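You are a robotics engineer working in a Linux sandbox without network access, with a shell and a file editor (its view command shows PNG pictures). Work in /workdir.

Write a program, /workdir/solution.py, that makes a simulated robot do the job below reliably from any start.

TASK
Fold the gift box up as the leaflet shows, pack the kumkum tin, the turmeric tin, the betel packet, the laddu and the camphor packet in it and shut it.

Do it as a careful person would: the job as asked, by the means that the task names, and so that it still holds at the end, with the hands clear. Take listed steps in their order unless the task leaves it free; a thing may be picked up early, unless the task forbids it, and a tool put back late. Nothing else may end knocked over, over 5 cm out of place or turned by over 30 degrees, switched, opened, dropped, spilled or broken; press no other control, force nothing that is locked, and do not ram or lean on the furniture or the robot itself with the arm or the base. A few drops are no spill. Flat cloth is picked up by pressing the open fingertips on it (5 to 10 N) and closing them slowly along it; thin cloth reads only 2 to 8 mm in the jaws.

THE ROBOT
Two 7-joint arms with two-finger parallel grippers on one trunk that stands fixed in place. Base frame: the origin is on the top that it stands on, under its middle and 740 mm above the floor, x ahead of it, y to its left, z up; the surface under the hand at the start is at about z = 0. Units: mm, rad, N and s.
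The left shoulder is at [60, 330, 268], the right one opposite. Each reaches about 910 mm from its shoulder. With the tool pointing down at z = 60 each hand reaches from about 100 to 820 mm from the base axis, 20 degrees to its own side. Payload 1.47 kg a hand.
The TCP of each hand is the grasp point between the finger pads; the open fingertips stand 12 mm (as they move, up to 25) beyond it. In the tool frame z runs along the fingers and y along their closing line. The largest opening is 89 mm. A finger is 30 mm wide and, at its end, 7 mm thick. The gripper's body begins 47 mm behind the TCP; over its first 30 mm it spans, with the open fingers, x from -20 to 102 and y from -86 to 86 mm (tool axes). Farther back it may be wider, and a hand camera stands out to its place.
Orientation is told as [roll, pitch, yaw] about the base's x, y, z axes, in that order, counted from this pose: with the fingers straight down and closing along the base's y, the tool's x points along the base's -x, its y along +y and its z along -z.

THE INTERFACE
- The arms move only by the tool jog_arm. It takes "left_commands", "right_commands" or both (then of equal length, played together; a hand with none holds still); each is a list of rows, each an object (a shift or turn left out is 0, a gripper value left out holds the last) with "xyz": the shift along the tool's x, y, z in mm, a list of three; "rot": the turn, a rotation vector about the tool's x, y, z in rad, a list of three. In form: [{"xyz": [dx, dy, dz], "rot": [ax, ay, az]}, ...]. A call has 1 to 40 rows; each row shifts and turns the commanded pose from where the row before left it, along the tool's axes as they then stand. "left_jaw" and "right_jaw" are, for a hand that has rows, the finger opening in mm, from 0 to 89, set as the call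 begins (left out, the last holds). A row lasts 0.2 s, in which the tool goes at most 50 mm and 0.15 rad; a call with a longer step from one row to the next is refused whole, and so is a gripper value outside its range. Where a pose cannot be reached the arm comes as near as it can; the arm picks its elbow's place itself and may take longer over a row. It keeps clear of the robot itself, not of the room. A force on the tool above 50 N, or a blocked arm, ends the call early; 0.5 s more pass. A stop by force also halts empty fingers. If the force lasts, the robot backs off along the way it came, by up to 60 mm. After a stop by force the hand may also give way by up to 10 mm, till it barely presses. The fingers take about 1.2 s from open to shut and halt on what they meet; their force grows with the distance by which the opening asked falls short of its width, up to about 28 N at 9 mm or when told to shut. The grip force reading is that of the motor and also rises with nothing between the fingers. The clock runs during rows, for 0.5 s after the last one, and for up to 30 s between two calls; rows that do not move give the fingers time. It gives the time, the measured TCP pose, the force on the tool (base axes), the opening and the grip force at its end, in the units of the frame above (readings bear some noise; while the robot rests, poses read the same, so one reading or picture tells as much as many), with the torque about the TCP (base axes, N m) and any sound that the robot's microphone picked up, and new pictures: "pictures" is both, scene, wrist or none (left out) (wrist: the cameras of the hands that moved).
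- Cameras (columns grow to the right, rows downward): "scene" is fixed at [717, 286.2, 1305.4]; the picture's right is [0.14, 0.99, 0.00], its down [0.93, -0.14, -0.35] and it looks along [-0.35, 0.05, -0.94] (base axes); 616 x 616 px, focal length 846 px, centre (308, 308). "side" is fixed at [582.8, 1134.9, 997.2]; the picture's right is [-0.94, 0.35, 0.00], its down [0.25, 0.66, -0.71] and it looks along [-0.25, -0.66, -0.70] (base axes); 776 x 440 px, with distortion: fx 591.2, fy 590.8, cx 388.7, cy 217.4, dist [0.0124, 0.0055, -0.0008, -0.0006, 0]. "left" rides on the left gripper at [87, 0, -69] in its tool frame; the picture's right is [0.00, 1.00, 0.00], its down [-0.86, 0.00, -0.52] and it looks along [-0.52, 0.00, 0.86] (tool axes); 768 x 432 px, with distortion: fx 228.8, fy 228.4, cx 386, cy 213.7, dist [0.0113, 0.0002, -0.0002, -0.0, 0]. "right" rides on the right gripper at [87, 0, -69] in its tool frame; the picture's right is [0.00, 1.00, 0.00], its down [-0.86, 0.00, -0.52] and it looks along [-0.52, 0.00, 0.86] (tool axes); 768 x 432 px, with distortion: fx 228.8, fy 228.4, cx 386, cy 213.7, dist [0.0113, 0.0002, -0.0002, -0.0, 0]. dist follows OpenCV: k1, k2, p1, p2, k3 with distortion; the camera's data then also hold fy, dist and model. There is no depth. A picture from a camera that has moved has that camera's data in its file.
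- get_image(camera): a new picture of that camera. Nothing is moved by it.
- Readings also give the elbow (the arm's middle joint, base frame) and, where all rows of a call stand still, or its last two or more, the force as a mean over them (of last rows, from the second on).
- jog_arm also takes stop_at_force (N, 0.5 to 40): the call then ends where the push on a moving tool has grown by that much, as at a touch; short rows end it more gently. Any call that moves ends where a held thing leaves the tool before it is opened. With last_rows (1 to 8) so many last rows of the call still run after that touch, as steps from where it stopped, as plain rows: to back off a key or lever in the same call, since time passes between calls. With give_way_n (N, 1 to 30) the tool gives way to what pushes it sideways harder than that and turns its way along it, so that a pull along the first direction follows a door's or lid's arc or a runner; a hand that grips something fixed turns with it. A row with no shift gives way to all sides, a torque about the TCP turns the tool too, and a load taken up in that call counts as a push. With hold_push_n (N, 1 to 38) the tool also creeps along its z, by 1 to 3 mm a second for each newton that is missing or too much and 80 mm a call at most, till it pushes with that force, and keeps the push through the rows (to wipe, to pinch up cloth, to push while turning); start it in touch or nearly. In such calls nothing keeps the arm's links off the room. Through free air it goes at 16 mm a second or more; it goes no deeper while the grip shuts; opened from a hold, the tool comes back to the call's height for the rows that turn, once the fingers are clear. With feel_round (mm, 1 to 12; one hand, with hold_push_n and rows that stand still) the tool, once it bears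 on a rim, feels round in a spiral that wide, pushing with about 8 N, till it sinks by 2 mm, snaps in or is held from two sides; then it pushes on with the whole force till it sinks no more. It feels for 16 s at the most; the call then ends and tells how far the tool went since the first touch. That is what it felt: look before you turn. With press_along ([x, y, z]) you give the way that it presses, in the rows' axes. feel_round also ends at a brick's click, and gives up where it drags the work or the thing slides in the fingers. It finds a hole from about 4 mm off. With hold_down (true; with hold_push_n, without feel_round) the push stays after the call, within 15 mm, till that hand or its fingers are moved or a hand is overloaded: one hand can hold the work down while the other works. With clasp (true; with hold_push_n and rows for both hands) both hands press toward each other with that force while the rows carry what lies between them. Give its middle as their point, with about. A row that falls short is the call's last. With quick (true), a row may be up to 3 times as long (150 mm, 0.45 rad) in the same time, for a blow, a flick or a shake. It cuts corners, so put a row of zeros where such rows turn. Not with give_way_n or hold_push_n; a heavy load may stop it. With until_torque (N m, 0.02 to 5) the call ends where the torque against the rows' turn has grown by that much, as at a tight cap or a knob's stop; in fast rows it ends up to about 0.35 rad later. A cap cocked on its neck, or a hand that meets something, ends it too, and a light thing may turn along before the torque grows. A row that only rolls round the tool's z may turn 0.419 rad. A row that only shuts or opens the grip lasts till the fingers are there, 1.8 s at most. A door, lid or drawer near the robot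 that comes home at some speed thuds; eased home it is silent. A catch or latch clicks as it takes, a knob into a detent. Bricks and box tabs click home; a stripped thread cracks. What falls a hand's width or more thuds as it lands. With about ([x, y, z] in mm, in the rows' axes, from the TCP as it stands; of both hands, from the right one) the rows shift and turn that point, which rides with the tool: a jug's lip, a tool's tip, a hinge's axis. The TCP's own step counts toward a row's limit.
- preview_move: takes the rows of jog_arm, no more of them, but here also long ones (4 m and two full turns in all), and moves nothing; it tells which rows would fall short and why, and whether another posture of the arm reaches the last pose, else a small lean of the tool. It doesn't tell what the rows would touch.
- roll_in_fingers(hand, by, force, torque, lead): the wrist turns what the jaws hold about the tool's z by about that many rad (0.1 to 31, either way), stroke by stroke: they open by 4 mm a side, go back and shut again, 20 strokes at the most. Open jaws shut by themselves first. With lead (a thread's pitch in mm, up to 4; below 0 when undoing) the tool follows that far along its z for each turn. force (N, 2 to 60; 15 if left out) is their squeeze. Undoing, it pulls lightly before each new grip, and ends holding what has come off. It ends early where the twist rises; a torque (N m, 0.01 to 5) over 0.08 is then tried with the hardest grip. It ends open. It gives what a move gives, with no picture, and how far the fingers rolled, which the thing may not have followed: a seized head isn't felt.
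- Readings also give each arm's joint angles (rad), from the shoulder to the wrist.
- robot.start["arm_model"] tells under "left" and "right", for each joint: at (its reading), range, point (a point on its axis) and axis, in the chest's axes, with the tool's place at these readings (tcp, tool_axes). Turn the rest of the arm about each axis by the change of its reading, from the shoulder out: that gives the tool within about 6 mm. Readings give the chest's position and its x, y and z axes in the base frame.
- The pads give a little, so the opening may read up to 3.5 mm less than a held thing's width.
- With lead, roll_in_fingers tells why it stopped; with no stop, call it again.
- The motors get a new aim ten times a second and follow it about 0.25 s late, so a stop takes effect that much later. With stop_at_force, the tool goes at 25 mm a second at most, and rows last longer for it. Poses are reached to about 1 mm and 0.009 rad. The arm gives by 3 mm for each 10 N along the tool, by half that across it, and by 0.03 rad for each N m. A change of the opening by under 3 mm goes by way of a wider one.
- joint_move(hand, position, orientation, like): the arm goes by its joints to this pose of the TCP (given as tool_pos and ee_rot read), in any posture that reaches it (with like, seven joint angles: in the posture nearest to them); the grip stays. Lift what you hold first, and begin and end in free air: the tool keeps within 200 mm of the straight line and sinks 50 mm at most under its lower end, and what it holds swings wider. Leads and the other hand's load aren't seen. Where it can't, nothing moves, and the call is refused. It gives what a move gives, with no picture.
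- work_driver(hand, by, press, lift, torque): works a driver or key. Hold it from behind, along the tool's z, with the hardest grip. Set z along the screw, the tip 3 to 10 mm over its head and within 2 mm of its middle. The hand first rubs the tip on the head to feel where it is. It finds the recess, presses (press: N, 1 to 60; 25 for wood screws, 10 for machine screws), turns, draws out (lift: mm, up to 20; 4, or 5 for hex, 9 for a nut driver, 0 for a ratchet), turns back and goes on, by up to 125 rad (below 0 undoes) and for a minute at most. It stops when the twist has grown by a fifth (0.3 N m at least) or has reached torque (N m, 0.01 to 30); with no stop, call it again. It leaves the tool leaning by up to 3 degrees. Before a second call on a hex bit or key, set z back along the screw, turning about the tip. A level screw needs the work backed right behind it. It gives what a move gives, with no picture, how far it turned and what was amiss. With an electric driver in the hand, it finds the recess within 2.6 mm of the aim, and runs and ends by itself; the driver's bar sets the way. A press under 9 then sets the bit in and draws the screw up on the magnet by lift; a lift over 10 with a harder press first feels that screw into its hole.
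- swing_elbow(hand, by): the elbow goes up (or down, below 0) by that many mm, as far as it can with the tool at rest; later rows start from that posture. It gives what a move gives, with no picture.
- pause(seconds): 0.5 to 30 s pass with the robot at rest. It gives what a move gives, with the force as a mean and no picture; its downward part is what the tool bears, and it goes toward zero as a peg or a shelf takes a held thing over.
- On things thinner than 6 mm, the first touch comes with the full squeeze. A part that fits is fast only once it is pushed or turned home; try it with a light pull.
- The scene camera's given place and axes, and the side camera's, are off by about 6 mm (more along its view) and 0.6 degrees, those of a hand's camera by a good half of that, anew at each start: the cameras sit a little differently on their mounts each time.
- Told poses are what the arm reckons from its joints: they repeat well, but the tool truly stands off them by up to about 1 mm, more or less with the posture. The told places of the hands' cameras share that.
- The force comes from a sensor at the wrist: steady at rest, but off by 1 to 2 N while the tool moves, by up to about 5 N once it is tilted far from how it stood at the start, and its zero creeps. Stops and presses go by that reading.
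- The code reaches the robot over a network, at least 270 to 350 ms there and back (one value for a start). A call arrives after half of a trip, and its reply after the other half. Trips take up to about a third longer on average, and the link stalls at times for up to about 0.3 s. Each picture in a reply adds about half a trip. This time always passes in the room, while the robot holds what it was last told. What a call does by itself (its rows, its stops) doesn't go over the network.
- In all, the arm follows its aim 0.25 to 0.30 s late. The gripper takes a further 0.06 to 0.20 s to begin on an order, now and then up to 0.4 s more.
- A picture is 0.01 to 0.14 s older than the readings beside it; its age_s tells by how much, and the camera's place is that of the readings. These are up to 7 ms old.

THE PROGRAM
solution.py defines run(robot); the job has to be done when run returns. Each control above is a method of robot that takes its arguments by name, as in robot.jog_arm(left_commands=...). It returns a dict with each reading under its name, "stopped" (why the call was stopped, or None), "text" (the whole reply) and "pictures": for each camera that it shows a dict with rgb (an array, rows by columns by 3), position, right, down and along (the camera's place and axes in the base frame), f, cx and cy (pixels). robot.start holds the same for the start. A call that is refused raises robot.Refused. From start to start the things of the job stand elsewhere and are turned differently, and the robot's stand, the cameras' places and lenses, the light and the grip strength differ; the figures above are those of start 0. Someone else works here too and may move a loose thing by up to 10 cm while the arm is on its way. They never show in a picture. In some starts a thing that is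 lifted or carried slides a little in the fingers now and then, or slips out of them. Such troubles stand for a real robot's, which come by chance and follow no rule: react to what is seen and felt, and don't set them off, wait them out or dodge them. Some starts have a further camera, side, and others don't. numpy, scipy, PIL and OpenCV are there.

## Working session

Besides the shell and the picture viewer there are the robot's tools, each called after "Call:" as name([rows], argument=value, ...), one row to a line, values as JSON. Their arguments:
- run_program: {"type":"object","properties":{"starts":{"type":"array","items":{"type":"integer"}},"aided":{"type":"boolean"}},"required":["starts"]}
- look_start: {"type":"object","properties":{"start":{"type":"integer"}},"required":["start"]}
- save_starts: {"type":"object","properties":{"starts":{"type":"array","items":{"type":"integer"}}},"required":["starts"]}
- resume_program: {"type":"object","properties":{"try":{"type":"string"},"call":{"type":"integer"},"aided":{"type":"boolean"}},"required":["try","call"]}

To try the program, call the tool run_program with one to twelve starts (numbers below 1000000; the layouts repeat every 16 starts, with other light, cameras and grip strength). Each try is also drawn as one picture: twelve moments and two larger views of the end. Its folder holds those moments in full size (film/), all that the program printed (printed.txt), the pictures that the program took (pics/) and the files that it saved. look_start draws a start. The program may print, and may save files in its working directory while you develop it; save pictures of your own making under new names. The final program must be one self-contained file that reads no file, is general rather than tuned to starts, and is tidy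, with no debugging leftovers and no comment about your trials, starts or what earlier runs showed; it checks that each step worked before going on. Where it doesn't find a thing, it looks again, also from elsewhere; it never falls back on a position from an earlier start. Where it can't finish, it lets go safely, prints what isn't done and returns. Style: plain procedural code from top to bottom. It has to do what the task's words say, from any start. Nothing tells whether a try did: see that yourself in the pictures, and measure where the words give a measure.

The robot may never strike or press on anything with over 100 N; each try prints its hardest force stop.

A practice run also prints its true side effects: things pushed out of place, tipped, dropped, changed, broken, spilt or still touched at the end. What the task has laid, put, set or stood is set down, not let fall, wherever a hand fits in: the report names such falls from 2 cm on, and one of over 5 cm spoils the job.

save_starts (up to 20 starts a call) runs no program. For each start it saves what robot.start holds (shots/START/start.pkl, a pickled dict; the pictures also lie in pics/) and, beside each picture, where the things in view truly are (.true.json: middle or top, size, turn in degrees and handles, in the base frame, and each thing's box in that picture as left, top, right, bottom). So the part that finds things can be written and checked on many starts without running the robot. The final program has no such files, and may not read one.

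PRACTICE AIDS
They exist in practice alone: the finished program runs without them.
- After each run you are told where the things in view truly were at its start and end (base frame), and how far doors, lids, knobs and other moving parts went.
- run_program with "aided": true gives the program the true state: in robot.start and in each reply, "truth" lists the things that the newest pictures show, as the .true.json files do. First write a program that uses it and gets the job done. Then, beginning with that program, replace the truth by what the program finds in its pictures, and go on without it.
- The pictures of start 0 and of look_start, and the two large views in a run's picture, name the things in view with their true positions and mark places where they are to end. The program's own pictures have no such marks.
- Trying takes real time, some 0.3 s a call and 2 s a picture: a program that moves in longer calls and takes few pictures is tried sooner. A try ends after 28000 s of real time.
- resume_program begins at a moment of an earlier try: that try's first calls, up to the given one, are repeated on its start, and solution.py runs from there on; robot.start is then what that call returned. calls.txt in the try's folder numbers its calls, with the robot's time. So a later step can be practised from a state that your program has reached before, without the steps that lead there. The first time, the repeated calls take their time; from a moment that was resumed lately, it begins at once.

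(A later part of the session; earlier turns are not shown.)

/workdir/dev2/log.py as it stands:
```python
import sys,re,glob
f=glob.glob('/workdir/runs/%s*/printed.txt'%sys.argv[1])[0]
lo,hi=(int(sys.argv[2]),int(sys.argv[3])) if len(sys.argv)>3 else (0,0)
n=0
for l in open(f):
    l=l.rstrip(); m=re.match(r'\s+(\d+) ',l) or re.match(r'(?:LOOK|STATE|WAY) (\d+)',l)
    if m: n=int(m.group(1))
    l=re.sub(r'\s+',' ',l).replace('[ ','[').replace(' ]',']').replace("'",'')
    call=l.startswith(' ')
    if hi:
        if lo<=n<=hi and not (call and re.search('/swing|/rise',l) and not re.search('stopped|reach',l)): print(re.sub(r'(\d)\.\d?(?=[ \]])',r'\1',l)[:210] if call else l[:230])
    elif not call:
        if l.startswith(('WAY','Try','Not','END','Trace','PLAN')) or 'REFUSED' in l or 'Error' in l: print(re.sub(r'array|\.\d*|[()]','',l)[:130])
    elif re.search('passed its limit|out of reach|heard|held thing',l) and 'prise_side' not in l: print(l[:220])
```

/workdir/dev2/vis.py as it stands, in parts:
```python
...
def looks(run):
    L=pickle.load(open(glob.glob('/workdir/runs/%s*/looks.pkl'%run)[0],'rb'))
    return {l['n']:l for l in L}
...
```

```bash
cd /workdir; ls -l --time-style=+%T runs/095_start*/printed.txt | awk '{print $6,$7}'; for s in 9 1 3 5 7 14; do echo == $s; python3 dev2/log.py 095_start$s | grep -v "^PLAN" | sed -E 's/\{hand: (l|r)[a-z]*.*/\1/; s/^WAY //; s/ room//' | cut -c1-190 | tr '\n' ';'; echo; done
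```

```text
23:57:07 runs/095_start1/printed.txt
00:09:38 runs/095_start14/printed.txt
00:20:53 runs/095_start3/printed.txt
00:15:16 runs/095_start5/printed.txt
00:16:34 runs/095_start7/printed.txt
00:06:51 runs/095_start9/printed.txt
== 9
17 lift_side 88 l;67 crease_side 64 l;87 lift_side 10 l;136 crease_side 33 l;155 fold_ear 115 l;168 fold_ear 50 l;189 fold_ear 22 r;212 fold_ear 32 r;235 tip_forward 40 r;247 fold_front 25 r; 273 546s r fold_front/squeeze_front tip [59.9 -56.2 20.9] F [0.3 0.3 -1.5] w 26.8 g 2.2 stopped in row 3 (right hand): the held thing left the tool;;Trying again, as the inner wall does not lie against the front wall;287 fold_front 14 r; 308 623s l fold_front/click_front tip [-33. 34.4 25.9] F [0.8 -0.2 1.2] w 43.1 g 0.0 stopped in row 3 (left hand): the held thing left the tool;; 314 633s l click_front/press_down tip [-64.9 -60.1 54.4] F [-10.5 4.9 26.8] w 0.0 g 22.5 heard: click, click;337 tip_back 41 r;352 fold_lid 18 l; 363 732s l travel/rise tip [-49.3 -60.6 211.9] F [-0.3 0.5 0.2] w 0.0 g 23.0 left hand out of reach, approached as far as the arm can: row 5 (row 5: the arm would meet the other arm; shor;Trying again, as the left hand stopped short: out of reach; 365 734s l let_go/rise tip [-49.4 -60.7 211.7] F [-0. 0.3 0.] w 0.0 g 22.9 left hand out of reach, approached as far as the arm can: row 1 (row 1: the arm would meet the other arm; shor; 366 736s l do_steps/free_hands tip [-49.4 -60.7 211.7] F [-0. 0.3 0.] w 0.0 g 22.3 left hand out of reach, approached as far as the arm can: row 1 (row 1: the arm would meet the other arm; ;Not done: the left hand stopped short: out of reach; 368 738s l let_go/rise tip [-49.4 -60.7 211.7] F [-0.3 0.1 0.1] w 0.0 g 22.6 left hand out of reach, approached as far as the arm can: row 1 (row 1: the arm would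 meet the other arm; shor; 369 739s l run/free_hands tip [-49.4 -60.7 211.7] F [-0.2 0.2 0.] w 0.0 g 22.4 left hand out of reach, approached as far as the arm can: row 1 (row 1: the arm would meet the other arm; shor;END gifts [-16 -219 19] [12 -296 19] [135 -179 19] [71 -239 24] [161 -262 19];END 369 739s;Traceback most recent call last:; raise Stuck(f"the {hand} hand stopped short: {stop or out of reach}");Traceback most recent call last:; raise Stuck(f"the {hand} hand stopped short: {stop or out of reach}");Traceback most recent call last:; raise Stuck(f"the {hand} hand stopped short: {stop or out of reach}");Traceback most recent call last:; raise Stuck(f"the {hand} hand stopped short: {stop or out of reach}");Traceback most recent call last:; raise Stuck(f"the {hand} hand stopped short: {stop or out of reach}");
== 1
18 lift_side 67 r;Trying again, as a side sank back;72 lift_side 67 r;86 crease_side 33 r;114 lift_side 12 l;Trying again, as a side sank back;187 lift_side 34 l;202 crease_side 49 l;221 fold_ear 47 l;233 fold_ear 48 l;245 fold_ear 47 l;271 fold_ear 38 l;295 tip_forward 62 r;308 fold_front 28 l;Trying again, as the tabs did not click;379 fold_front 16 l; 398 720s l fold_front/squeeze_front tip [-59.1 -57.4 19.1] F [-0.2 0.7 -0.4] w 30.1 g 2.0 stopped in row 3 (left hand): the held thing left the tool;; 409 743s l fold_front/click_front tip [-60.5 -58. 8.9] F [0. 0.1 -0.5] w 25.9 g 0.1 heard: click, click;417 tip_back 22 r;442 fold_lid 26 r; 453 831s r travel/rise tip [50.6 -60.3 209.4] F [0.4 -0.9 -0.2] w 0.0 g 20.8 right hand out of reach, approached as far as the arm can: row 5 (row 5: the arm would meet the other arm; sho;Trying again, as the right hand stopped short: out of reach;Not done: the box cannot be made out;END gifts [354 492 19] [437 496 19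] [359 648 19] [398 570 24] [446 647 19];END 464 846s;
== 3
10 lift_side 85 r;58 crease_side 10 r;89 lift_side 37 r;143 crease_side 38 r;162 fold_ear 32 r;174 fold_ear 34 r;186 fold_ear 21 r;198 fold_ear 44 r;221 tip_forward 44 r;246 fold_front 31 r;Trying again, as the tabs did not click;329 fold_front 34 l; 348 651s l fold_front/squeeze_front tip [58.1 -55.8 16.3] F [0.6 -0.1 -1.1] w 26.4 g 2.1 stopped in row 5 (left hand): the held thing left the tool;;Trying again, as the tabs did not click;399 fold_front 22 l; 418 761s l fold_front/squeeze_front tip [59.3 -55.7 17.] F [0.7 -0.4 -1.6] w 26.8 g 3.7 stopped in row 4 (left hand): the held thing left the tool;;Trying again, as the tabs did not click;470 fold_front 15 r; 492 891s l fold_front/click_front tip [34.6 34.5 26.7] F [0.8 -0.4 2.] w 43.6 g 0.1 stopped in row 3 (left hand): the held thing left the tool;; 502 906s r fold_front/click_front tip [-59. -58. 7.9] F [0.6 0.7 1.] w 26.0 g 0.1 heard: click, click;510 tip_back 55 r;523 fold_lid 21 r;575 pack_gift 54 r;596 pack_gift 124 r;616 pack_gift 80 r;637 pack_gift 107 r; 648 1183s r pack_gift/take_gently tip [-262.2 -79.7 13.5] F [1.1 0.6 1.3] w 35.6 g 3.7 stopped in row 3 (right hand): the held thing left the tool;;664 pack_gift 126 r;698 shut_lid 42 l;END gifts [-53 21 13] [55 28 13] [-34 -25 13] [2 26 18] [38 -26 13];END 716 1307s;
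== 5
33 lift_side 67 l;83 crease_side 41 l;104 lift_side 17 l;Trying again, as a side sank back;163 lift_side 27 l;178 crease_side 50 l;197 fold_ear 64 l;209 fold_ear 83 l;230 fold_ear 26 r;254 fold_ear 30 l;278 tip_forward 38 r;291 fold_front 25 l; 327 614s l fold_front/click_front tip [-60.3 -59.5 7.9] F [-0.1 0.6 0.] w 26.0 g 0.1 heard: click, click;346 tip_back 31 r;359 fold_lid 11 r;412 pack_gift 70 r;433 pack_gift 69 r;454 pack_gift 70 r;475 pack_gift 70 r; 487 932s r pack_gift/take_gently tip [168.3 447.8 13.3] F [-0.4 -0. -0.6] w 35.6 g 2.2 stopped in row 3 (right hand): the held thing left the tool;; 489 936s r pack_gift/take_gently tip [168.3 448. 13.4] F [-0.7 -0.1 -0.7] w 34.8 g 2.5 stopped in row 3 (right hand): the held thing left the tool;;503 pack_gift 67 r;537 shut_lid 37 r;Trying again, as the left arm stopped on its way: stopped left hand: the arm was blocked forearm on something outside; the command;554 shut_lid 25 r;Trying again, as the left arm stopped on its way: stopped left hand: the arm was blocked forearm on something outside; the command;571 shut_lid 13 r;Trying again, as the left arm stopped on its way: stopped left hand: the arm was blocked forearm on something outside; the command;600 shut_lid 37 l;END gifts [-49 21 13] [59 22 13] [-34 -27 13] [2 23 18] [38 -31 13];END 618 1150s;
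== 7
Trying again, as the right hand stopped short: stopped in row 5 right hand: the force on the tool passed its limit at 50 N the rea;26 lift_side 18 r;Trying again, as a side sank back;Trying again, as the right hand stopped short: stopped in row 4 right hand: the force on the tool passed its limit at 50 N the rea;Trying again, as the right hand stopped short: stopped in row 4 right hand: the force on the tool passed its limit at 50 N the rea;131 lift_side 18 l;147 crease_side 30 r;178 lift_side 22 r;227 crease_side 57 r;246 fold_ear 41 r;258 fold_ear 52 r;271 fold_ear 48 l;284 fold_ear 25 l;296 tip_forward 28 l;321 fold_front 24 l; 355 628s l fold_front/click_front tip [-61. -60.1 9.7] F [-2.6 -2.9 -0.1] w 9.5 g 14.9 heard: click, click;365 tip_back 94 r;390 fold_lid -4 r; 401 718s r travel/rise tip [49.9 -60.7 196.6] F [-0.9 0.1 -0.6] w 0.0 g 22.6 right hand out of reach, approached as far as the arm can: row 5 (row 5: the arm would meet the other arm; sho;Trying again, as the right hand stopped short: out of reach;423 fold_lid 23 r;476 pack_gift 35 r;499 pack_gift 64 r;Trying again, as the turmeric tin is no longer there;518 pack_gift 82 r;540 pack_gift 77 r;560 pack_gift 84 r;585 pack_gift 54 r;618 shut_lid 43 l;END gifts [-55 26 13] [54 28 13] [-37 -29 13] [0 27 18] [37 -30 13];END 636 1165s;
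== 14
18 lift_side 67 r;Trying again, as a side sank back;72 lift_side 67 r;86 crease_side 33 r;114 lift_side 12 l;Trying again, as a side sank back;187 lift_side 34 l;202 crease_side 49 l;221 fold_ear 47 l;233 fold_ear 48 l;245 fold_ear 47 l;271 fold_ear 38 l;295 tip_forward 62 r;308 fold_front 28 l;Trying again, as the tabs did not click;379 fold_front 16 l; 398 720s l fold_front/squeeze_front tip [-59.1 -57.4 19.1] F [-0.2 0.7 -0.4] w 30.1 g 2.0 stopped in row 3 (left hand): the held thing left the tool;; 409 743s l fold_front/click_front tip [-60.5 -58. 8.9] F [0. 0.1 -0.5] w 25.9 g 0.1 heard: click, click;417 tip_back 22 r;442 fold_lid 26 r; 453 831s r travel/rise tip [50.6 -60.3 209.4] F [0.4 -0.9 -0.2] w 0.0 g 20.8 right hand out of reach, approached as far as the arm can: row 5 (row 5: the arm would meet the other arm; sho;Trying again, as the right hand stopped short: out of reach;Not done: the box cannot be made out;END gifts [354 492 19] [437 496 19] [359 648 19] [398 570 24] [446 647 19];END 464 846s;
```

```bash
cd /workdir; sed -i "s#runs/%s\*/printed.txt#runs/%s/printed.txt#" dev2/log.py; sed -i "s#runs/%s\*/looks.pkl#runs/%s/looks.pkl#" dev2/vis.py; f() { python3 dev2/log.py $1 $2 $3 | sed -E 's/ [0-9]+s / /; s/fold_front\///; s/stopped in row [0-9]+ \([a-z ]+\): the /*/; s/ cpu [0-9.]+//; s/force on the tool changed//' | cut -c1-150; }; f 095_start3 255 290; echo; f 095_start7 335 358; echo; f 095_start9 262 283
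```

```text
LOOK 256 [s, r] [374.1 -42.7 77.3] err [0.1 1. -0.7] share 0.92 hits 137 fr=22/23 s+=86/83 e++=85/84 e+-=85/83 s-=88/82 e-+=85/85 e--=85/84
 257 r roll_front tip [-59 -192 109] F [0 0 0] w 0 g 22.6
 258 r roll_front tip [-59 -193 17] F [0 0 0] w 0 g 22.8
 259 r roll_front tip [-59 -181 17] F [0 0 0] w 0 g 22 *
 260 r roll_front tip [-59 -28 64] F [0 -1 8] w 0 g 22.4
 261 r roll_front tip [-58 -40 20] F [1 4 7] w 0 g 22.2
 262 r roll_front tip [-60 -31 124] F [0 0 0] w 0 g 22.3
LOOK 264 [s, r] [380.4 -46. 79.5] err [-1.1 0.4 -0.5] share 0.95 hits 250 fr=42/49 to=52/51 in=33/52 s+=86/84 e++=85/84 e+-=85/84 s-=88/82 e-+=85/85 e
 265 r squeeze_front tip [-60 -69 125] F [0 -0 0] w 44 g 0.1
 266 r squeeze_front tip [-60 -68 28] F [0 0 0] w 80 g 0.0
 267 r squeeze_front tip [-60 -26 40] F [-0 -2 1] w 80 g 1.4
 268 r squeeze_front tip [-60 -35 67] F [-0 -1 0] w 80 g 1.7
 269 r squeeze_front tip [-60 -41 62] F [-0 -1 -0] w 62 g 1.3
 270 r squeeze_front tip [-60 -48 55] F [0 -2 0] w 44 g 1.4
 271 r squeeze_front tip [-59 -58 26] F [0 1 4] w 44 g 1.0
 272 r squeeze_front tip [-59 -55 23] F [1 2 4] w 26 g 1.3
 273 r squeeze_front tip [-59 -54 7] F [0 1 0] w 28 g 3.8
 274 r squeeze_front tip [-60 -60 6] F [-0 -1 0] w 9 g 27.3
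 275 l click_front tip [36 39 93] F [0 0 -0] w 43 g 0.1
 276 l click_front tip [66 -59 80] F [0 -0 -0] w 0 g 20.9
 277 l click_front/press_down tip [66 -59 62] F [0 -0 0] w 0 g 21.0
 278 l press_down/touch_down tip [66 -59 57] F [0 0 0] w 0 g 21 *
 279 l click_front/press_down tip [65 -60 56] F [2 2 8] w 0 g 21.9
 280 l click_front/press_down tip [65 -61 56] F [4 6 19] w 0 g 22.3
 281 l click_front/press_down tip [64 -62 56] F [5 8 24] w 0 g 21.7
 282 r click_front tip [-61 -60 5] F [-2 -2 0] w 9 g 15.0
 283 r click_front tip [-61 -60 5] F [-0 -0 0] w 9 g 6.8
 284 r click_front tip [-59 -58 9] F [0 1 0] w 26 g 0.7
 288 r click_front tip [-54 -60 74] F [0 0 0] w 0 g 22.5
 289 r click_front/press_down tip [-54 -59 61] F [0 0 1] w 0 g 21.9
 290 r press_down/touch_down tip [-54 -59 61] F [0 0 1] w 0 g 22 *

 335 l roll_front tip [-59 -36 23] F [0 4 5] w 0 g 22.6
 336 l roll_front tip [-59 -31 125] F [-0 -0 0] w 0 g 22.8
LOOK 338 [s, l] [225.7 -69.4 -158.8] err [-0.2 1.5 0.2] share 0.96 hits 265 fr=46/49 to=44/96 in=32/26 s+=91/86 e++=85/85 e+-=85/84 s-=87/85 e-+=85/84
 339 l squeeze_front tip [-59 -68 131] F [-0 -0 0] w 76 g 0.1
 340 l squeeze_front tip [-59 -67 29] F [-0 0 0] w 80 g 0.2
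 341 l squeeze_front tip [-60 -26 40] F [-1 -3 1] w 80 g 1.5
 342 l squeeze_front tip [-59 -35 67] F [0 -2 -0] w 80 g 1.6
 343 l squeeze_front tip [-59 -42 62] F [0 -2 -0] w 62 g 1.9
 344 l squeeze_front tip [-59 -48 56] F [0 -1 -0] w 44 g 1.3
 345 l squeeze_front tip [-60 -57 27] F [0 3 2] w 44 g 1.8
 346 l squeeze_front tip [-59 -55 23] F [-0 1 2] w 26 g 1.2
 347 l squeeze_front tip [-60 -54 11] F [-0 -1 4] w 27 g 3.2
 348 l squeeze_front tip [-60 -61 10] F [-0 -5 8] w 9 g 27.8
 349 r click_front tip [34 36 89] F [-0 0 -0] w 44 g 0.1
 350 r click_front tip [65 -59 81] F [-0 0 -0] w 0 g 22.8
 351 r click_front/press_down tip [64 -59 63] F [-0 0 -0] w 0 g 22.9
 352 r press_down/touch_down tip [64 -59 55] F [-0 0 -0] w 0 g 22 *
 353 r click_front/press_down tip [64 -60 55] F [1 3 12] w 0 g 22.3
 354 r click_front/press_down tip [64 -60 54] F [6 8 27] w 0 g 21.7
 355 l click_front tip [-61 -60 9] F [-2 -2 -0] w 9 g 14 heard: click, click
 356 l click_front tip [-61 -60 9] F [-0 -0 -0] w 9 g 6.9
 357 l click_front tip [-60 -59 9] F [-0 -0 0] w 25 g 0.1

 262 r roll_front tip [60 -31 125] F [-0 -0 -0] w 0 g 23.0
LOOK 264 [s, r] [307.3 26.8 -27.9] err [-0.5 -0.5 0.1] share 0.95 hits 193 fr=48/49 to=48/90 in=27/30 s+=91/86 e++=85/85 e+-=85/84 s-=88/86 e-+=85/86 
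 265 r squeeze_front tip [60 -67 133] F [0 0 -0] w 79 g 0.1
 266 r squeeze_front tip [59 -68 29] F [-0 0 -0] w 80 g 0.0
 267 r squeeze_front tip [60 -26 41] F [0 -2 0] w 80 g 1.2
 268 r squeeze_front tip [60 -36 68] F [0 -2 -1] w 80 g 1.3
 269 r squeeze_front tip [60 -41 63] F [0 -2 -2] w 62 g 1.4
 270 r squeeze_front tip [60 -48 57] F [1 -2 -1] w 44 g 0.7
 271 r squeeze_front tip [60 -56 29] F [-0 3 2] w 44 g 2.6
 272 r squeeze_front tip [60 -56 24] F [-0 -0 3] w 26 g 1.8
 273 r squeeze_front tip [59 -56 20] F [0 0 -1] w 26 g 2 *held thing left the tool;
 274 r squeeze_front tip [60 -54 11] F [0 -3 5] w 27 g 3.6
 275 r squeeze_front tip [61 -57 10] F [0 -1 4] w 20 g 23.5
 276 r squeeze_front tip [61 -58 10] F [0 -2 4] w 19 g 20.9
Trying again, as the inner wall does not lie against the front wall.
 277 l free_hands/let_go tip [-36 37 7] F [-0 -0 -0] w 68 g 0.0
 279 r free_hands/let_go tip [61 -58 10] F [0 0 -0] w 34 g 0.0
LOOK 283 [s, l, r] [308.4 26.5 -28.] err [-1.2 -1.2 0.] share 0.98 hits 392 fr=90/90 to=55/75 in=33/104 s+=92/88 e++=85/85 e+-=87/90 s-=90/89 e-+=87/8
STATE 283 570s
```

```bash
cd /workdir; wc -l src/*.py; cat src/a_base.py src/c_arm.py src/d_move.py
```

```text
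  157 src/a_base.py
  298 src/b_vision.py
  112 src/c_arm.py
  191 src/d_move.py
  145 src/e_plan.py
   83 src/f_look.py
  264 src/g_fold.py
  247 src/h_walls.py
  166 src/i_pack.py
   56 src/j_shut.py
   72 src/z_run.py
 1791 total
"""Folds the mailer gift box, packs the five gifts into it and shuts it.

Lengths are in mm and angles in degrees. Poses are 4 x 4 matrices. The box frame has its origin
under the middle of the box floor, with y toward the lid and z up.
"""
from types import SimpleNamespace

import cv2
import numpy as np
from scipy.sparse import coo_matrix
from scipy.sparse.csgraph import dijkstra
from scipy.spatial.transform import Rotation

HANDS = ("left", "right")
OTHER = {"left": "right", "right": "left"}
X, Y, Z = np.eye(3)

job = SimpleNamespace()  # the robot, its readings and all that has been seen so far


class Stuck(Exception):
    """A step could not be done."""


# ---------------------------------------------------------------- geometry

def sin(angle):
    return np.sin(np.radians(angle))


def cos(angle):
    return np.cos(np.radians(angle))


def wrap(angle):
    return (angle + 180) % 360 - 180


def unit(vector):
    return vector / (np.linalg.norm(vector, axis=-1, keepdims=True) + 1e-9)


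def dot(a, b):
    return (a * b).sum(-1)


def heading(vector):
    return np.degrees(np.arctan2(vector[..., 1], vector[..., 0]))


def shift(vector):
    pose = np.eye(4)
    pose[:3, 3] = vector
    return pose


def turn(axis, angle, point=(0, 0, 0)):
    """The motion that turns by angle about the line through point along axis."""
    pose = np.eye(4)
    pose[:3, :3] = Rotation.from_rotvec(np.radians(angle) * unit(np.array(axis, float))).as_matrix()
    pose[:3, 3] = point - pose[:3, :3] @ point
    return pose


def placed(spots):
    """The poses of things that stand on the table at (x, y, yaw)."""
    spots = np.asarray(spots, float)
    poses = np.tile(np.eye(4), spots.shape[:-1] + (1, 1))
    poses[..., 0, 0] = poses[..., 1, 1] = cos(spots[..., 2])
    poses[..., 1, 0] = sin(spots[..., 2])
    poses[..., 0, 1] = -poses[..., 1, 0]
    poses[..., :2, 3] = spots[..., :2]
    return poses


def carried(poses, points):
    """Points (n x 3) of a thing's own frame, taken to each of its poses."""
    return np.asarray(points, float) @ np.swapaxes(poses[..., :3, :3], -1, -2) + poses[..., None, :3, 3]


def lattice(*ranges):
    return np.stack(np.meshgrid(*ranges, indexing="ij"), -1).reshape(-1, len(ranges)).astype(float)


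def rectangle(x0, x1, y0, y1):
    return [(x0, y0), (x1, y0), (x1, y1), (x0, y1)]


def mirrored(half):
    """The outline that a right half makes with its mirror image."""
    return list(half) + [(-x, y) for x, y in half[::-1]]


def rim(outline, spacing, z=0):
    """Points along an outline, and the direction of the outline at each."""
    corners = np.array([(x, y, z) for x, y in outline], float)
    points, directions = [], []
    for a, b in zip(corners, np.roll(corners, -1, 0)):
        count = int(np.linalg.norm(b - a) / spacing + 0.5)
        points += [a + (b - a) * (k + 0.5) / count for k in range(count)]
        directions += [unit(b - a)] * count
    return np.array(points), np.array(directions)


# ---------------------------------------------------------------- the things

SIDE_X, WALL_Y, WALL_H, CARD = 101.6, 64.0, 51.4, 3.0
LID_Y, FLAP_Y, END_Y, WING_X = 115.0, 233.0, 275.0, 97.0

# Each panel of the blank: its parent, a point of its hinge, the way it points from there, its outline.
PANELS = {
    "floor": (None, None, None, rectangle(-SIDE_X, SIDE_X, -WALL_Y, WALL_Y)),
    "front": ("floor", (0, -WALL_Y), (0, -1), rectangle(-100, 100, -115, -WALL_Y)),
    "top": ("front", (0, -115), (0, -1), rectangle(-99, 99, -122, -115)),
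    "inner": ("top", (0, -122), (0, -1), rectangle(-97, 97, -171, -122)),
    "back": ("floor", (0, WALL_Y), (0, 1), rectangle(-100, 100, WALL_Y, LID_Y)),
    "lid": ("back", (0, LID_Y), (0, 1), rectangle(-WING_X, WING_X, LID_Y, FLAP_Y)),
    "flap": ("lid", (0, FLAP_Y), (0, 1), mirrored([(91, FLAP_Y), (81, END_Y)])),
}
for s in (1, -1):
    PANELS["side", s] = ("floor", (s * SIDE_X, 0), (s, 0), rectangle(s * SIDE_X, s * 153, -61, 61))
    PANELS["wing", s] = ("lid", (s * WING_X, 0), (s, 0), [(s * x, y) for x, y in (
        (WING_X, 118), (115, 128), (130, 146), (140, 170), (140, 209), (WING_X, 226))])
    for t in (1, -1):
        PANELS["ear", s, t] = (("side", s), (0, t * 61), (0, t), [(s * x, t * y) for x, y in (
            (104, 61), (151, 61), (151, 100), (143, 118), (104, 118))])
HINGES = list(PANELS)[1:]
RIMS = {name: rim(panel[3], 10, CARD / 2) for name, panel in PANELS.items()}

BOARD = rectangle(-80, 80, -120, 120)
BOARD_TOP = 9.0
LEAFLET_WIDTH, LEAFLET_DEPTH, LEAFLET_HEIGHT, LEAFLET_TILT = 420.0, 193.0, 265.0, 30.0

# The gifts in the order of packing: size, grip force (N), and the x and the front edge of the place in the box.
GIFTS = {
    "kumkum tin": ((37, 37, 20), 14, (-54, 9)),
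    "turmeric tin": ((37, 37, 20), 14, (54, 9)),
    "betel packet": ((48, 34, 20), 12, (-36, -41)),
    "laddu": ((37, 37, 30), 4, (0, 9)),
    "camphor packet": ((46, 32, 20), 12, (36, -41)),
}


def panel_poses(folds):
    """Where each panel is in the box frame when the hinges stand at these angles."""
    poses = {"floor": np.eye(4)}
    for name in HINGES:
        parent, (x, y), (dx, dy), _ = PANELS[name]
        poses[name] = poses[parent] @ turn((dy, -dx, 0), folds[name], (x, y, CARD / 2))
    return poses


def panel_corners(folds):
    return [carried(pose, [(x, y, CARD / 2) for x, y in PANELS[name][3]])
            for name, pose in panel_poses(folds).items()]


# ---------------------------------------------------------------- the arms and the room

BASE = {"left": np.array([60.0, 330.0, 0.0]), "right": np.array([60.0, -330.0, 0.0])}
SIGN = {"left": 1, "right": -1}
SHOULDER_Z, UPPER_ARM, FOREARM, WRIST_OFFSET, HAND_LENGTH = 268.0, 297.7, 351.2, 76.0, 247.0
UPPER_ARM_BEND, FOREARM_BEND = 10.16, 12.75

# Balls that cover a hand (tool frame) and then its arm, from the wrist to the shoulder.
HAND_BALLS = np.array([(0, 0, 8), (0, 42, -55), (0, -42, -55), (82, 0, -72), (0, 0, -110), (0, 0, -180), (0, 0, -247)])
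RADII = np.array([16, 32, 32, 25, 46, 46, 50, 48, 48, 58, 56, 66])


def fingertip(opening):
    """How far the fingertips stand beyond the TCP; they swing out as the jaws shut."""
    return np.sqrt(55 ** 2 - (opening / 2 - 8.9) ** 2) - 29.8


def aim(tip, facing, opening=0, lean=0, toward=(0, 0), flank=0):
    """The TCP's pose with the middle of the fingertips at tip and the camera on the facing side.

    The hand leans toward a side. With flank, the point that far to that side of the middle is at tip instead.
    """
    toward, facing = unit(np.array([*toward, 0.0])), np.array([*facing, 0.0])
    along = unit(-cos(lean) * Z - sin(lean) * toward)
    facing = unit(facing - along * (facing @ along))
    pose = shift(tip - fingertip(opening) * along - flank * (cos(lean) * toward - sin(lean) * Z))
    pose[:3, :3] = np.stack([facing, np.cross(along, facing), along], 1)
    return pose


def posture(hand, poses):
    """The elbow-up joint angles for TCP poses, the wrist's distance from the shoulder, and the arm's balls."""
    facing, along = poses[..., :3, 0], poses[..., :3, 2]
    shoulder = BASE[hand] + SHOULDER_Z * Z
    knuckle = poses[..., :3, 3] - HAND_LENGTH * along - shoulder
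    offset = roll_axis = unit(knuckle * (1, 1, 0))
    for _ in range(5):
        offset = unit(offset + unit(roll_axis - dot(roll_axis, along)[..., None] * along))
        wrist = knuckle - WRIST_OFFSET * offset
        outward, span = unit(wrist * (1, 1, 0)), np.linalg.norm(wrist, axis=-1)
        rise = np.arcsin(wrist[..., 2] / span)
        upper = np.degrees(rise + np.arccos(np.clip((UPPER_ARM ** 2 + span ** 2 - FOREARM ** 2) / (2 * UPPER_ARM * span), -1, 1)))
        fore = np.degrees(rise - np.arccos(np.clip((FOREARM ** 2 + span ** 2 - UPPER_ARM ** 2) / (2 * FOREARM * span), -1, 1)))
        roll_axis = outward * cos(fore - FOREARM_BEND)[..., None] + Z * sin(fore - FOREARM_BEND)[..., None]

    def angle(a, b, axis):
        return np.degrees(np.arctan2(dot(np.cross(a, b), axis), dot(a, b)))

    lift = 90 - upper - UPPER_ARM_BEND
    joints = np.stack([
        -SIGN[hand] * heading(outward), lift, 0 * lift, 90 - fore + FOREARM_BEND - lift,
        SIGN[hand] * angle(np.cross(Z, outward), np.cross(offset, along), -roll_axis),
        np.degrees(np.arctan2(dot(roll_axis, offset), dot(roll_axis, along))),
        SIGN[hand] * angle(offset, facing, -along)], -1)
    elbow = UPPER_ARM * (outward * cos(upper)[..., None] + Z * sin(upper)[..., None])
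    arm = shoulder + np.stack([wrist, wrist - 170 * roll_axis, elbow, elbow / 2, 0 * elbow], -2)
    return joints, span, np.concatenate([carried(poses, HAND_BALLS), arm], -2)


def note_board(spot):
    job.board, job.board_rim = placed(spot), carried(placed(spot), rim(BOARD, 25)[0])


def map_room(leaflet, bearing, board, box):
    """Notes the obstacles, where the table surely is, and where walls may be.

    The table spans all that stands on it. Walls may run behind the leaflet and along the table's ends,
    but only some way beyond the robot and the things of the job.
    """
    note_board(board)
    sheet = rim(rectangle(-LEAFLET_WIDTH / 2, LEAFLET_WIDTH / 2, -LEAFLET_DEPTH / 2, LEAFLET_DEPTH / 2), 25)[0]
    job.leaflet, job.leaflet_rim = placed(leaflet), carried(placed(leaflet), sheet)
    blank = carried(placed(box), rim(rectangle(-90, 90, -140, 240), 25)[0])
    bearings = bearing + np.array([0, 90, 180, 270])
    job.room_axes = np.stack([cos(bearings), sin(bearings), 0 * bearings])
    extents = [(np.array(points) @ job.room_axes).max(0) for points in (job.leaflet_rim, job.board_rim, blank, list(BASE.values()))]
    job.table = np.max(np.array(extents) + [[0], [0], [0], [30]], 0)
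    job.walls = np.max(np.array(extents) + [[40] * 4, [200] * 4, [200] * 4, [230, 185, 230, 2000]], 0)


def on_table(points):
    """How far inside the table the outermost of the points lies."""
    return (job.table - points @ job.room_axes).min((-1, -2))


def margins(hand, joints, span, balls):
    """The arm's room in each posture, in mm: to the limits of its joints, to the robot, to the leaflet and to the walls."""
    limits = [640 - span, span - 145, 3 * (172 - np.abs(joints[..., 6])), 3 * (160 - np.abs(joints[..., 4])),
              3 * (joints[..., 5] + 10), 3 * (165 - joints[..., 5]), 3 * (150 - np.abs(joints[..., 0]))]
    own = np.linalg.norm(balls[..., :6, :2] - BASE[hand][:2], axis=-1) - RADII[:6] - 86
    other = np.linalg.norm(balls[..., :2] - BASE[OTHER[hand]][:2], axis=-1) - 75
    shoulder = np.linalg.norm(balls - BASE[OTHER[hand]] - SHOULDER_Z * Z, axis=-1) - 112
    pole = np.linalg.norm(balls[..., :2], axis=-1) - 62
    u, v, z = np.moveaxis((balls - job.leaflet[:3, 3]) @ job.leaflet[:3, :3], -1, 0)
    ahead = -(v + LEAFLET_DEPTH / 2) * cos(LEAFLET_TILT) + z * sin(LEAFLET_TILT)
    sheet = np.max([np.abs(u) - LEAFLET_WIDTH / 2, ahead, z - LEAFLET_HEIGHT], 0)
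    walls = (job.walls - balls @ job.room_axes).min(-1)
    robot = np.minimum(own.min(-1), (np.min([other, shoulder, pole], 0) - RADII).min(-1))
    return np.array([np.min(limits, 0), robot, (sheet - RADII).min(-1), (walls - RADII).min(-1)])


def leeway(hand, poses):
    return margins(hand, *posture(hand, poses)).min(0)


def gap_between(balls, other_balls, skip=0):
    """The least gap between two arms; the first skip balls of the one are not held against those of the other."""
    gaps = np.linalg.norm(balls[..., :, None, :] - other_balls[..., None, :, :], axis=-1) - RADII[:, None] - RADII
    gaps[..., :skip, :skip] = np.inf
    return gaps.min((-1, -2))


# ---------------------------------------------------------------- moving the hands

UPRIGHT = np.diag([-1.0, 1.0, -1.0])
STILL = {"xyz": [0, 0, 0]}
PARKING_HEIGHT = 330


def note(reply):
    job.readings.update(reply)
    job.clicks += sum(line.count("click") for line in reply["text"].splitlines() if "heard" in line)


def reading(hand, what):
    return np.array(job.readings[f"{hand}_{what}"], float)


def measured(hand):
    pose = shift(reading(hand, "tool_pos"))
    pose[:3, :3] = Rotation.from_euler("xyz", reading(hand, "ee_rot")).as_matrix() @ UPRIGHT
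    return pose


def difference(start, end):
    """The shift and the rotation vector (rad) from one pose to another, in the first one's axes."""
    step = np.linalg.inv(start) @ end
    return step[:3, 3], Rotation.from_matrix(step[:3, :3]).as_rotvec()


def subdivided(start, poses, pace):
    """The poses with so many between them that no row is longer than pace."""
    path = [start]
    for end in poses:
        start = path[-1]
        offset, rotation = difference(start, end)
        count = int(max(np.linalg.norm(offset) / pace, np.linalg.norm(rotation) / 0.148)) + 1
        path += [start @ shift(offset * k / count) @ turn(rotation, np.degrees(np.linalg.norm(rotation)) * k / count)
                 for k in range(1, count + 1)]
    return path[1:]


def nearest(path, pose):
    return np.argmin([np.abs((other - pose)[:3] * (100, 100, 100, 1)).sum() for other in path])


def jog(hand, poses, jaw=None, pace=45, rest=0, holding=False, **options):
    """Moves a hand through poses and lets it rest for some rows. With holding, a slip is a failure."""
    path = subdivided(job.aims[hand], poses, pace)
    path += (path[-1:] or [job.aims[hand]]) * rest
    if jaw is not None:
        options[f"{hand}_jaw"] = float(np.clip(jaw, 0, 89))
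    reply = None
    while path:
        part, path = path[:40], path[40:]
        steps = [difference(a, b) for a, b in zip([job.aims[hand]] + part, part)]
        options[f"{hand}_commands"] = [{"xyz": offset.tolist(), "rot": rotation.tolist()} for offset, rotation in steps]
        reply = job.robot.jog_arm(**options)
        note(reply)
        here, stop, force = measured(hand), reply["stopped"], np.linalg.norm(reading(hand, "contact_force"))
        lag, twist = map(np.linalg.norm, difference(here, part[-1]))
        short = "out of reach" in reply["text"] and (lag > 7 + 0.8 * force or twist > 0.2)
        drifted = force < 2 and (lag > 2.5 or twist > 0.03)
        job.aims[hand] = here if stop or short or drifted else part[-1]
        if not stop and not short:
            continue
        if stop and "as much as was asked" in stop:
            break
        if holding or not stop or "held thing left" not in stop:
            raise Stuck(f"the {hand} hand stopped short: {stop or 'out of reach'}")
        path = subdivided(here, part[nearest(part, here) + 1:] + path, pace)
    return reply


def work(hand, poses, **options):
    """Jogs through poses that are given in the box frame."""
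    return jog(hand, [placed(job.spot) @ pose for pose in poses], **options)


def in_box(hand):
    """The hand's measured pose in the box frame."""
    return np.linalg.inv(placed(job.spot)) @ measured(hand)


def aim_in_box(hand):
    return np.linalg.inv(placed(job.spot)) @ job.aims[hand]


def touch_down(hand, depth, force=3):
    """Lowers the hand slowly till it touches something, and tells whether it did."""
    return bool(jog(hand, [shift(-depth * Z) @ job.aims[hand]], pace=1.2, stop_at_force=force)["stopped"])


def raised(pose, height):
    """The pose lifted, if need be, till the whole hand is above this height."""
    lowest = (carried(pose, HAND_BALLS)[:, 2] - RADII[:len(HAND_BALLS)]).min()
    return shift(Z * max(height - lowest, 0)) @ pose


def rise(hand, jaw=None, height=None):
    """Takes the hand straight up, by default well above the box."""
    jog(hand, [raised(job.aims[hand], height or travel_height())], jaw=jaw)


def travel_height():
    return 60 + max(50, *(panel[:, 2].max() for panel in panel_corners(job.folds)))


def polar(hand, pose):
    """A pose as the arm takes it: the wrist's radius, bearing and height, the hand's tilt, and its roll."""
    along = pose[:3, 2]
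    tilt = unit(np.cross(-Z, along)) * np.degrees(np.arccos(min(-along[2], 1)))
    wrist = pose[:3, 3] - HAND_LENGTH * along - BASE[hand]
    roll = heading(turn(tilt, -np.linalg.norm(tilt))[:3, :3] @ pose[:3, 0]) - heading(wrist)
    return np.array([np.hypot(*wrist[:2]), heading(wrist), wrist[2], *tilt[:2], wrap(roll)])


def unpolar(hand, values):
    radius, bearing, height, *tilt, roll = values
    pose = turn((*tilt, 0), np.hypot(*tilt)) @ turn(Z, bearing + roll) @ turn(X, 180)
    return shift(BASE[hand] + (radius * cos(bearing), radius * sin(bearing), height)) @ pose @ shift(HAND_LENGTH * Z)


def sweep(hand, start, end, count=12):
    """The poses that the hand goes through when the arm swings from one pose to another."""
    return np.array([unpolar(hand, values) for values in np.linspace(polar(hand, start), polar(hand, end), count + 1)[1:]])


def swing(hand, pose):
    """Takes the hand to a pose by the arm's joints, elbow up; where that is refused, by rows."""
    start = job.aims[hand]
    for end in sweep(hand, start, pose, int(abs(polar(hand, pose)[1] - polar(hand, start)[1]) / 75) + 1):
        try:
            reply = job.robot.joint_move(
                hand=hand, position=end[:3, 3].tolist(), like=np.radians(posture(hand, end)[0]).tolist(),
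                orientation=Rotation.from_matrix(end[:3, :3] @ UPRIGHT).as_euler("xyz").tolist())
        except job.robot.Refused:
            jog(hand, sweep(hand, job.aims[hand], end))
            continue
        note(reply)
        job.aims[hand] = measured(hand) if reply["stopped"] else end
        if reply["stopped"]:
            raise Stuck(f"the {hand} arm stopped on its way: {reply['stopped']}")


def passage(hand, end, lowest, heed_other=True):
    """The poses to swing by on the way to a pose, going higher or nearer where needed, and all poses passed."""
    start = raised(job.aims[hand], lowest)
    other = posture(OTHER[hand], job.aims[OTHER[hand]])[2]
    best = (-np.inf,)
    for height, radius in ((0, 0), (0, 330), (220, 0), (220, 330), (330, 0), (330, 330), (400, 300)):
        stops = [start, raised(start, height), raised(end, height), end]
        if radius:
            middle = (polar(hand, stops[1]) + polar(hand, stops[2])) / 2
            stops.insert(2, unpolar(hand, (radius, *middle[1:])))
        stops = [b for a, b in zip(stops, stops[1:]) if not np.allclose(a, b, atol=0.01)]
        path = np.concatenate([[start], *(sweep(hand, a, b) for a, b in zip([start] + stops, stops))])
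        joints, span, balls = posture(hand, path)
        room = np.vstack([margins(hand, joints, span, balls), gap_between(balls, other) * heed_other]).T
        run = np.linalg.norm(np.diff(balls, axis=0, prepend=balls[:1]), axis=-1).max(1, keepdims=True).cumsum(0)
        wanted = np.minimum(np.minimum(room[0] + run / 6, room[-1] + (run[-1] - run) / 6), (8, 12, 55, 15, 20 * heed_other))
        lack = np.minimum((room - wanted).min(0) + 3, 0).sum()
        best = max(best, (lack, stops, path), key=lambda option: option[0])
        if lack == 0:
            break
    return best[1:]


def travel(hand, pose, jaw=None):
    """Takes the hand up and over to the place above a pose."""
    if jaw is not None or job.aims[hand][2, 3] < raised(job.aims[hand], travel_height())[2, 3] - 1:
        rise(hand, jaw)
    for stop in passage(hand, raised(pose, travel_height()), travel_height())[0]:
        swing(hand, stop)


def make_room(hand, poses):
    """Parks the other hand, if it is low or near where this one is about to go."""
    idle = OTHER[hand]
    path = passage(hand, raised(poses[0], travel_height()), travel_height(), heed_other=False)[1]
    busy = posture(hand, np.concatenate([path[::2], poses]))[2]
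    now = polar(idle, job.aims[idle])
    places = [(radius, bearing * SIGN[idle], PARKING_HEIGHT + HAND_LENGTH, 0, 0, np.clip(now[5], -130, 130))
              for radius in (250, 330) for bearing in range(-30, 121, 15)]
    places = np.array([job.aims[idle]] + [unpolar(idle, place) for place in places])
    gaps = gap_between(posture(idle, places)[2][:, None], busy).min(1)
    if gaps[0] > 70 and places[0, 2, 3] > PARKING_HEIGHT - 40:
        return
    effort = np.linalg.norm(places[:, :3, 3] - places[0, :3, 3], axis=1)
    merit = 3 * np.minimum(gaps, 160) + 10 * np.minimum(leeway(idle, places), 35) - 0.3 * effort
    travel(idle, places[1 + merit[1:].argmax()])
```

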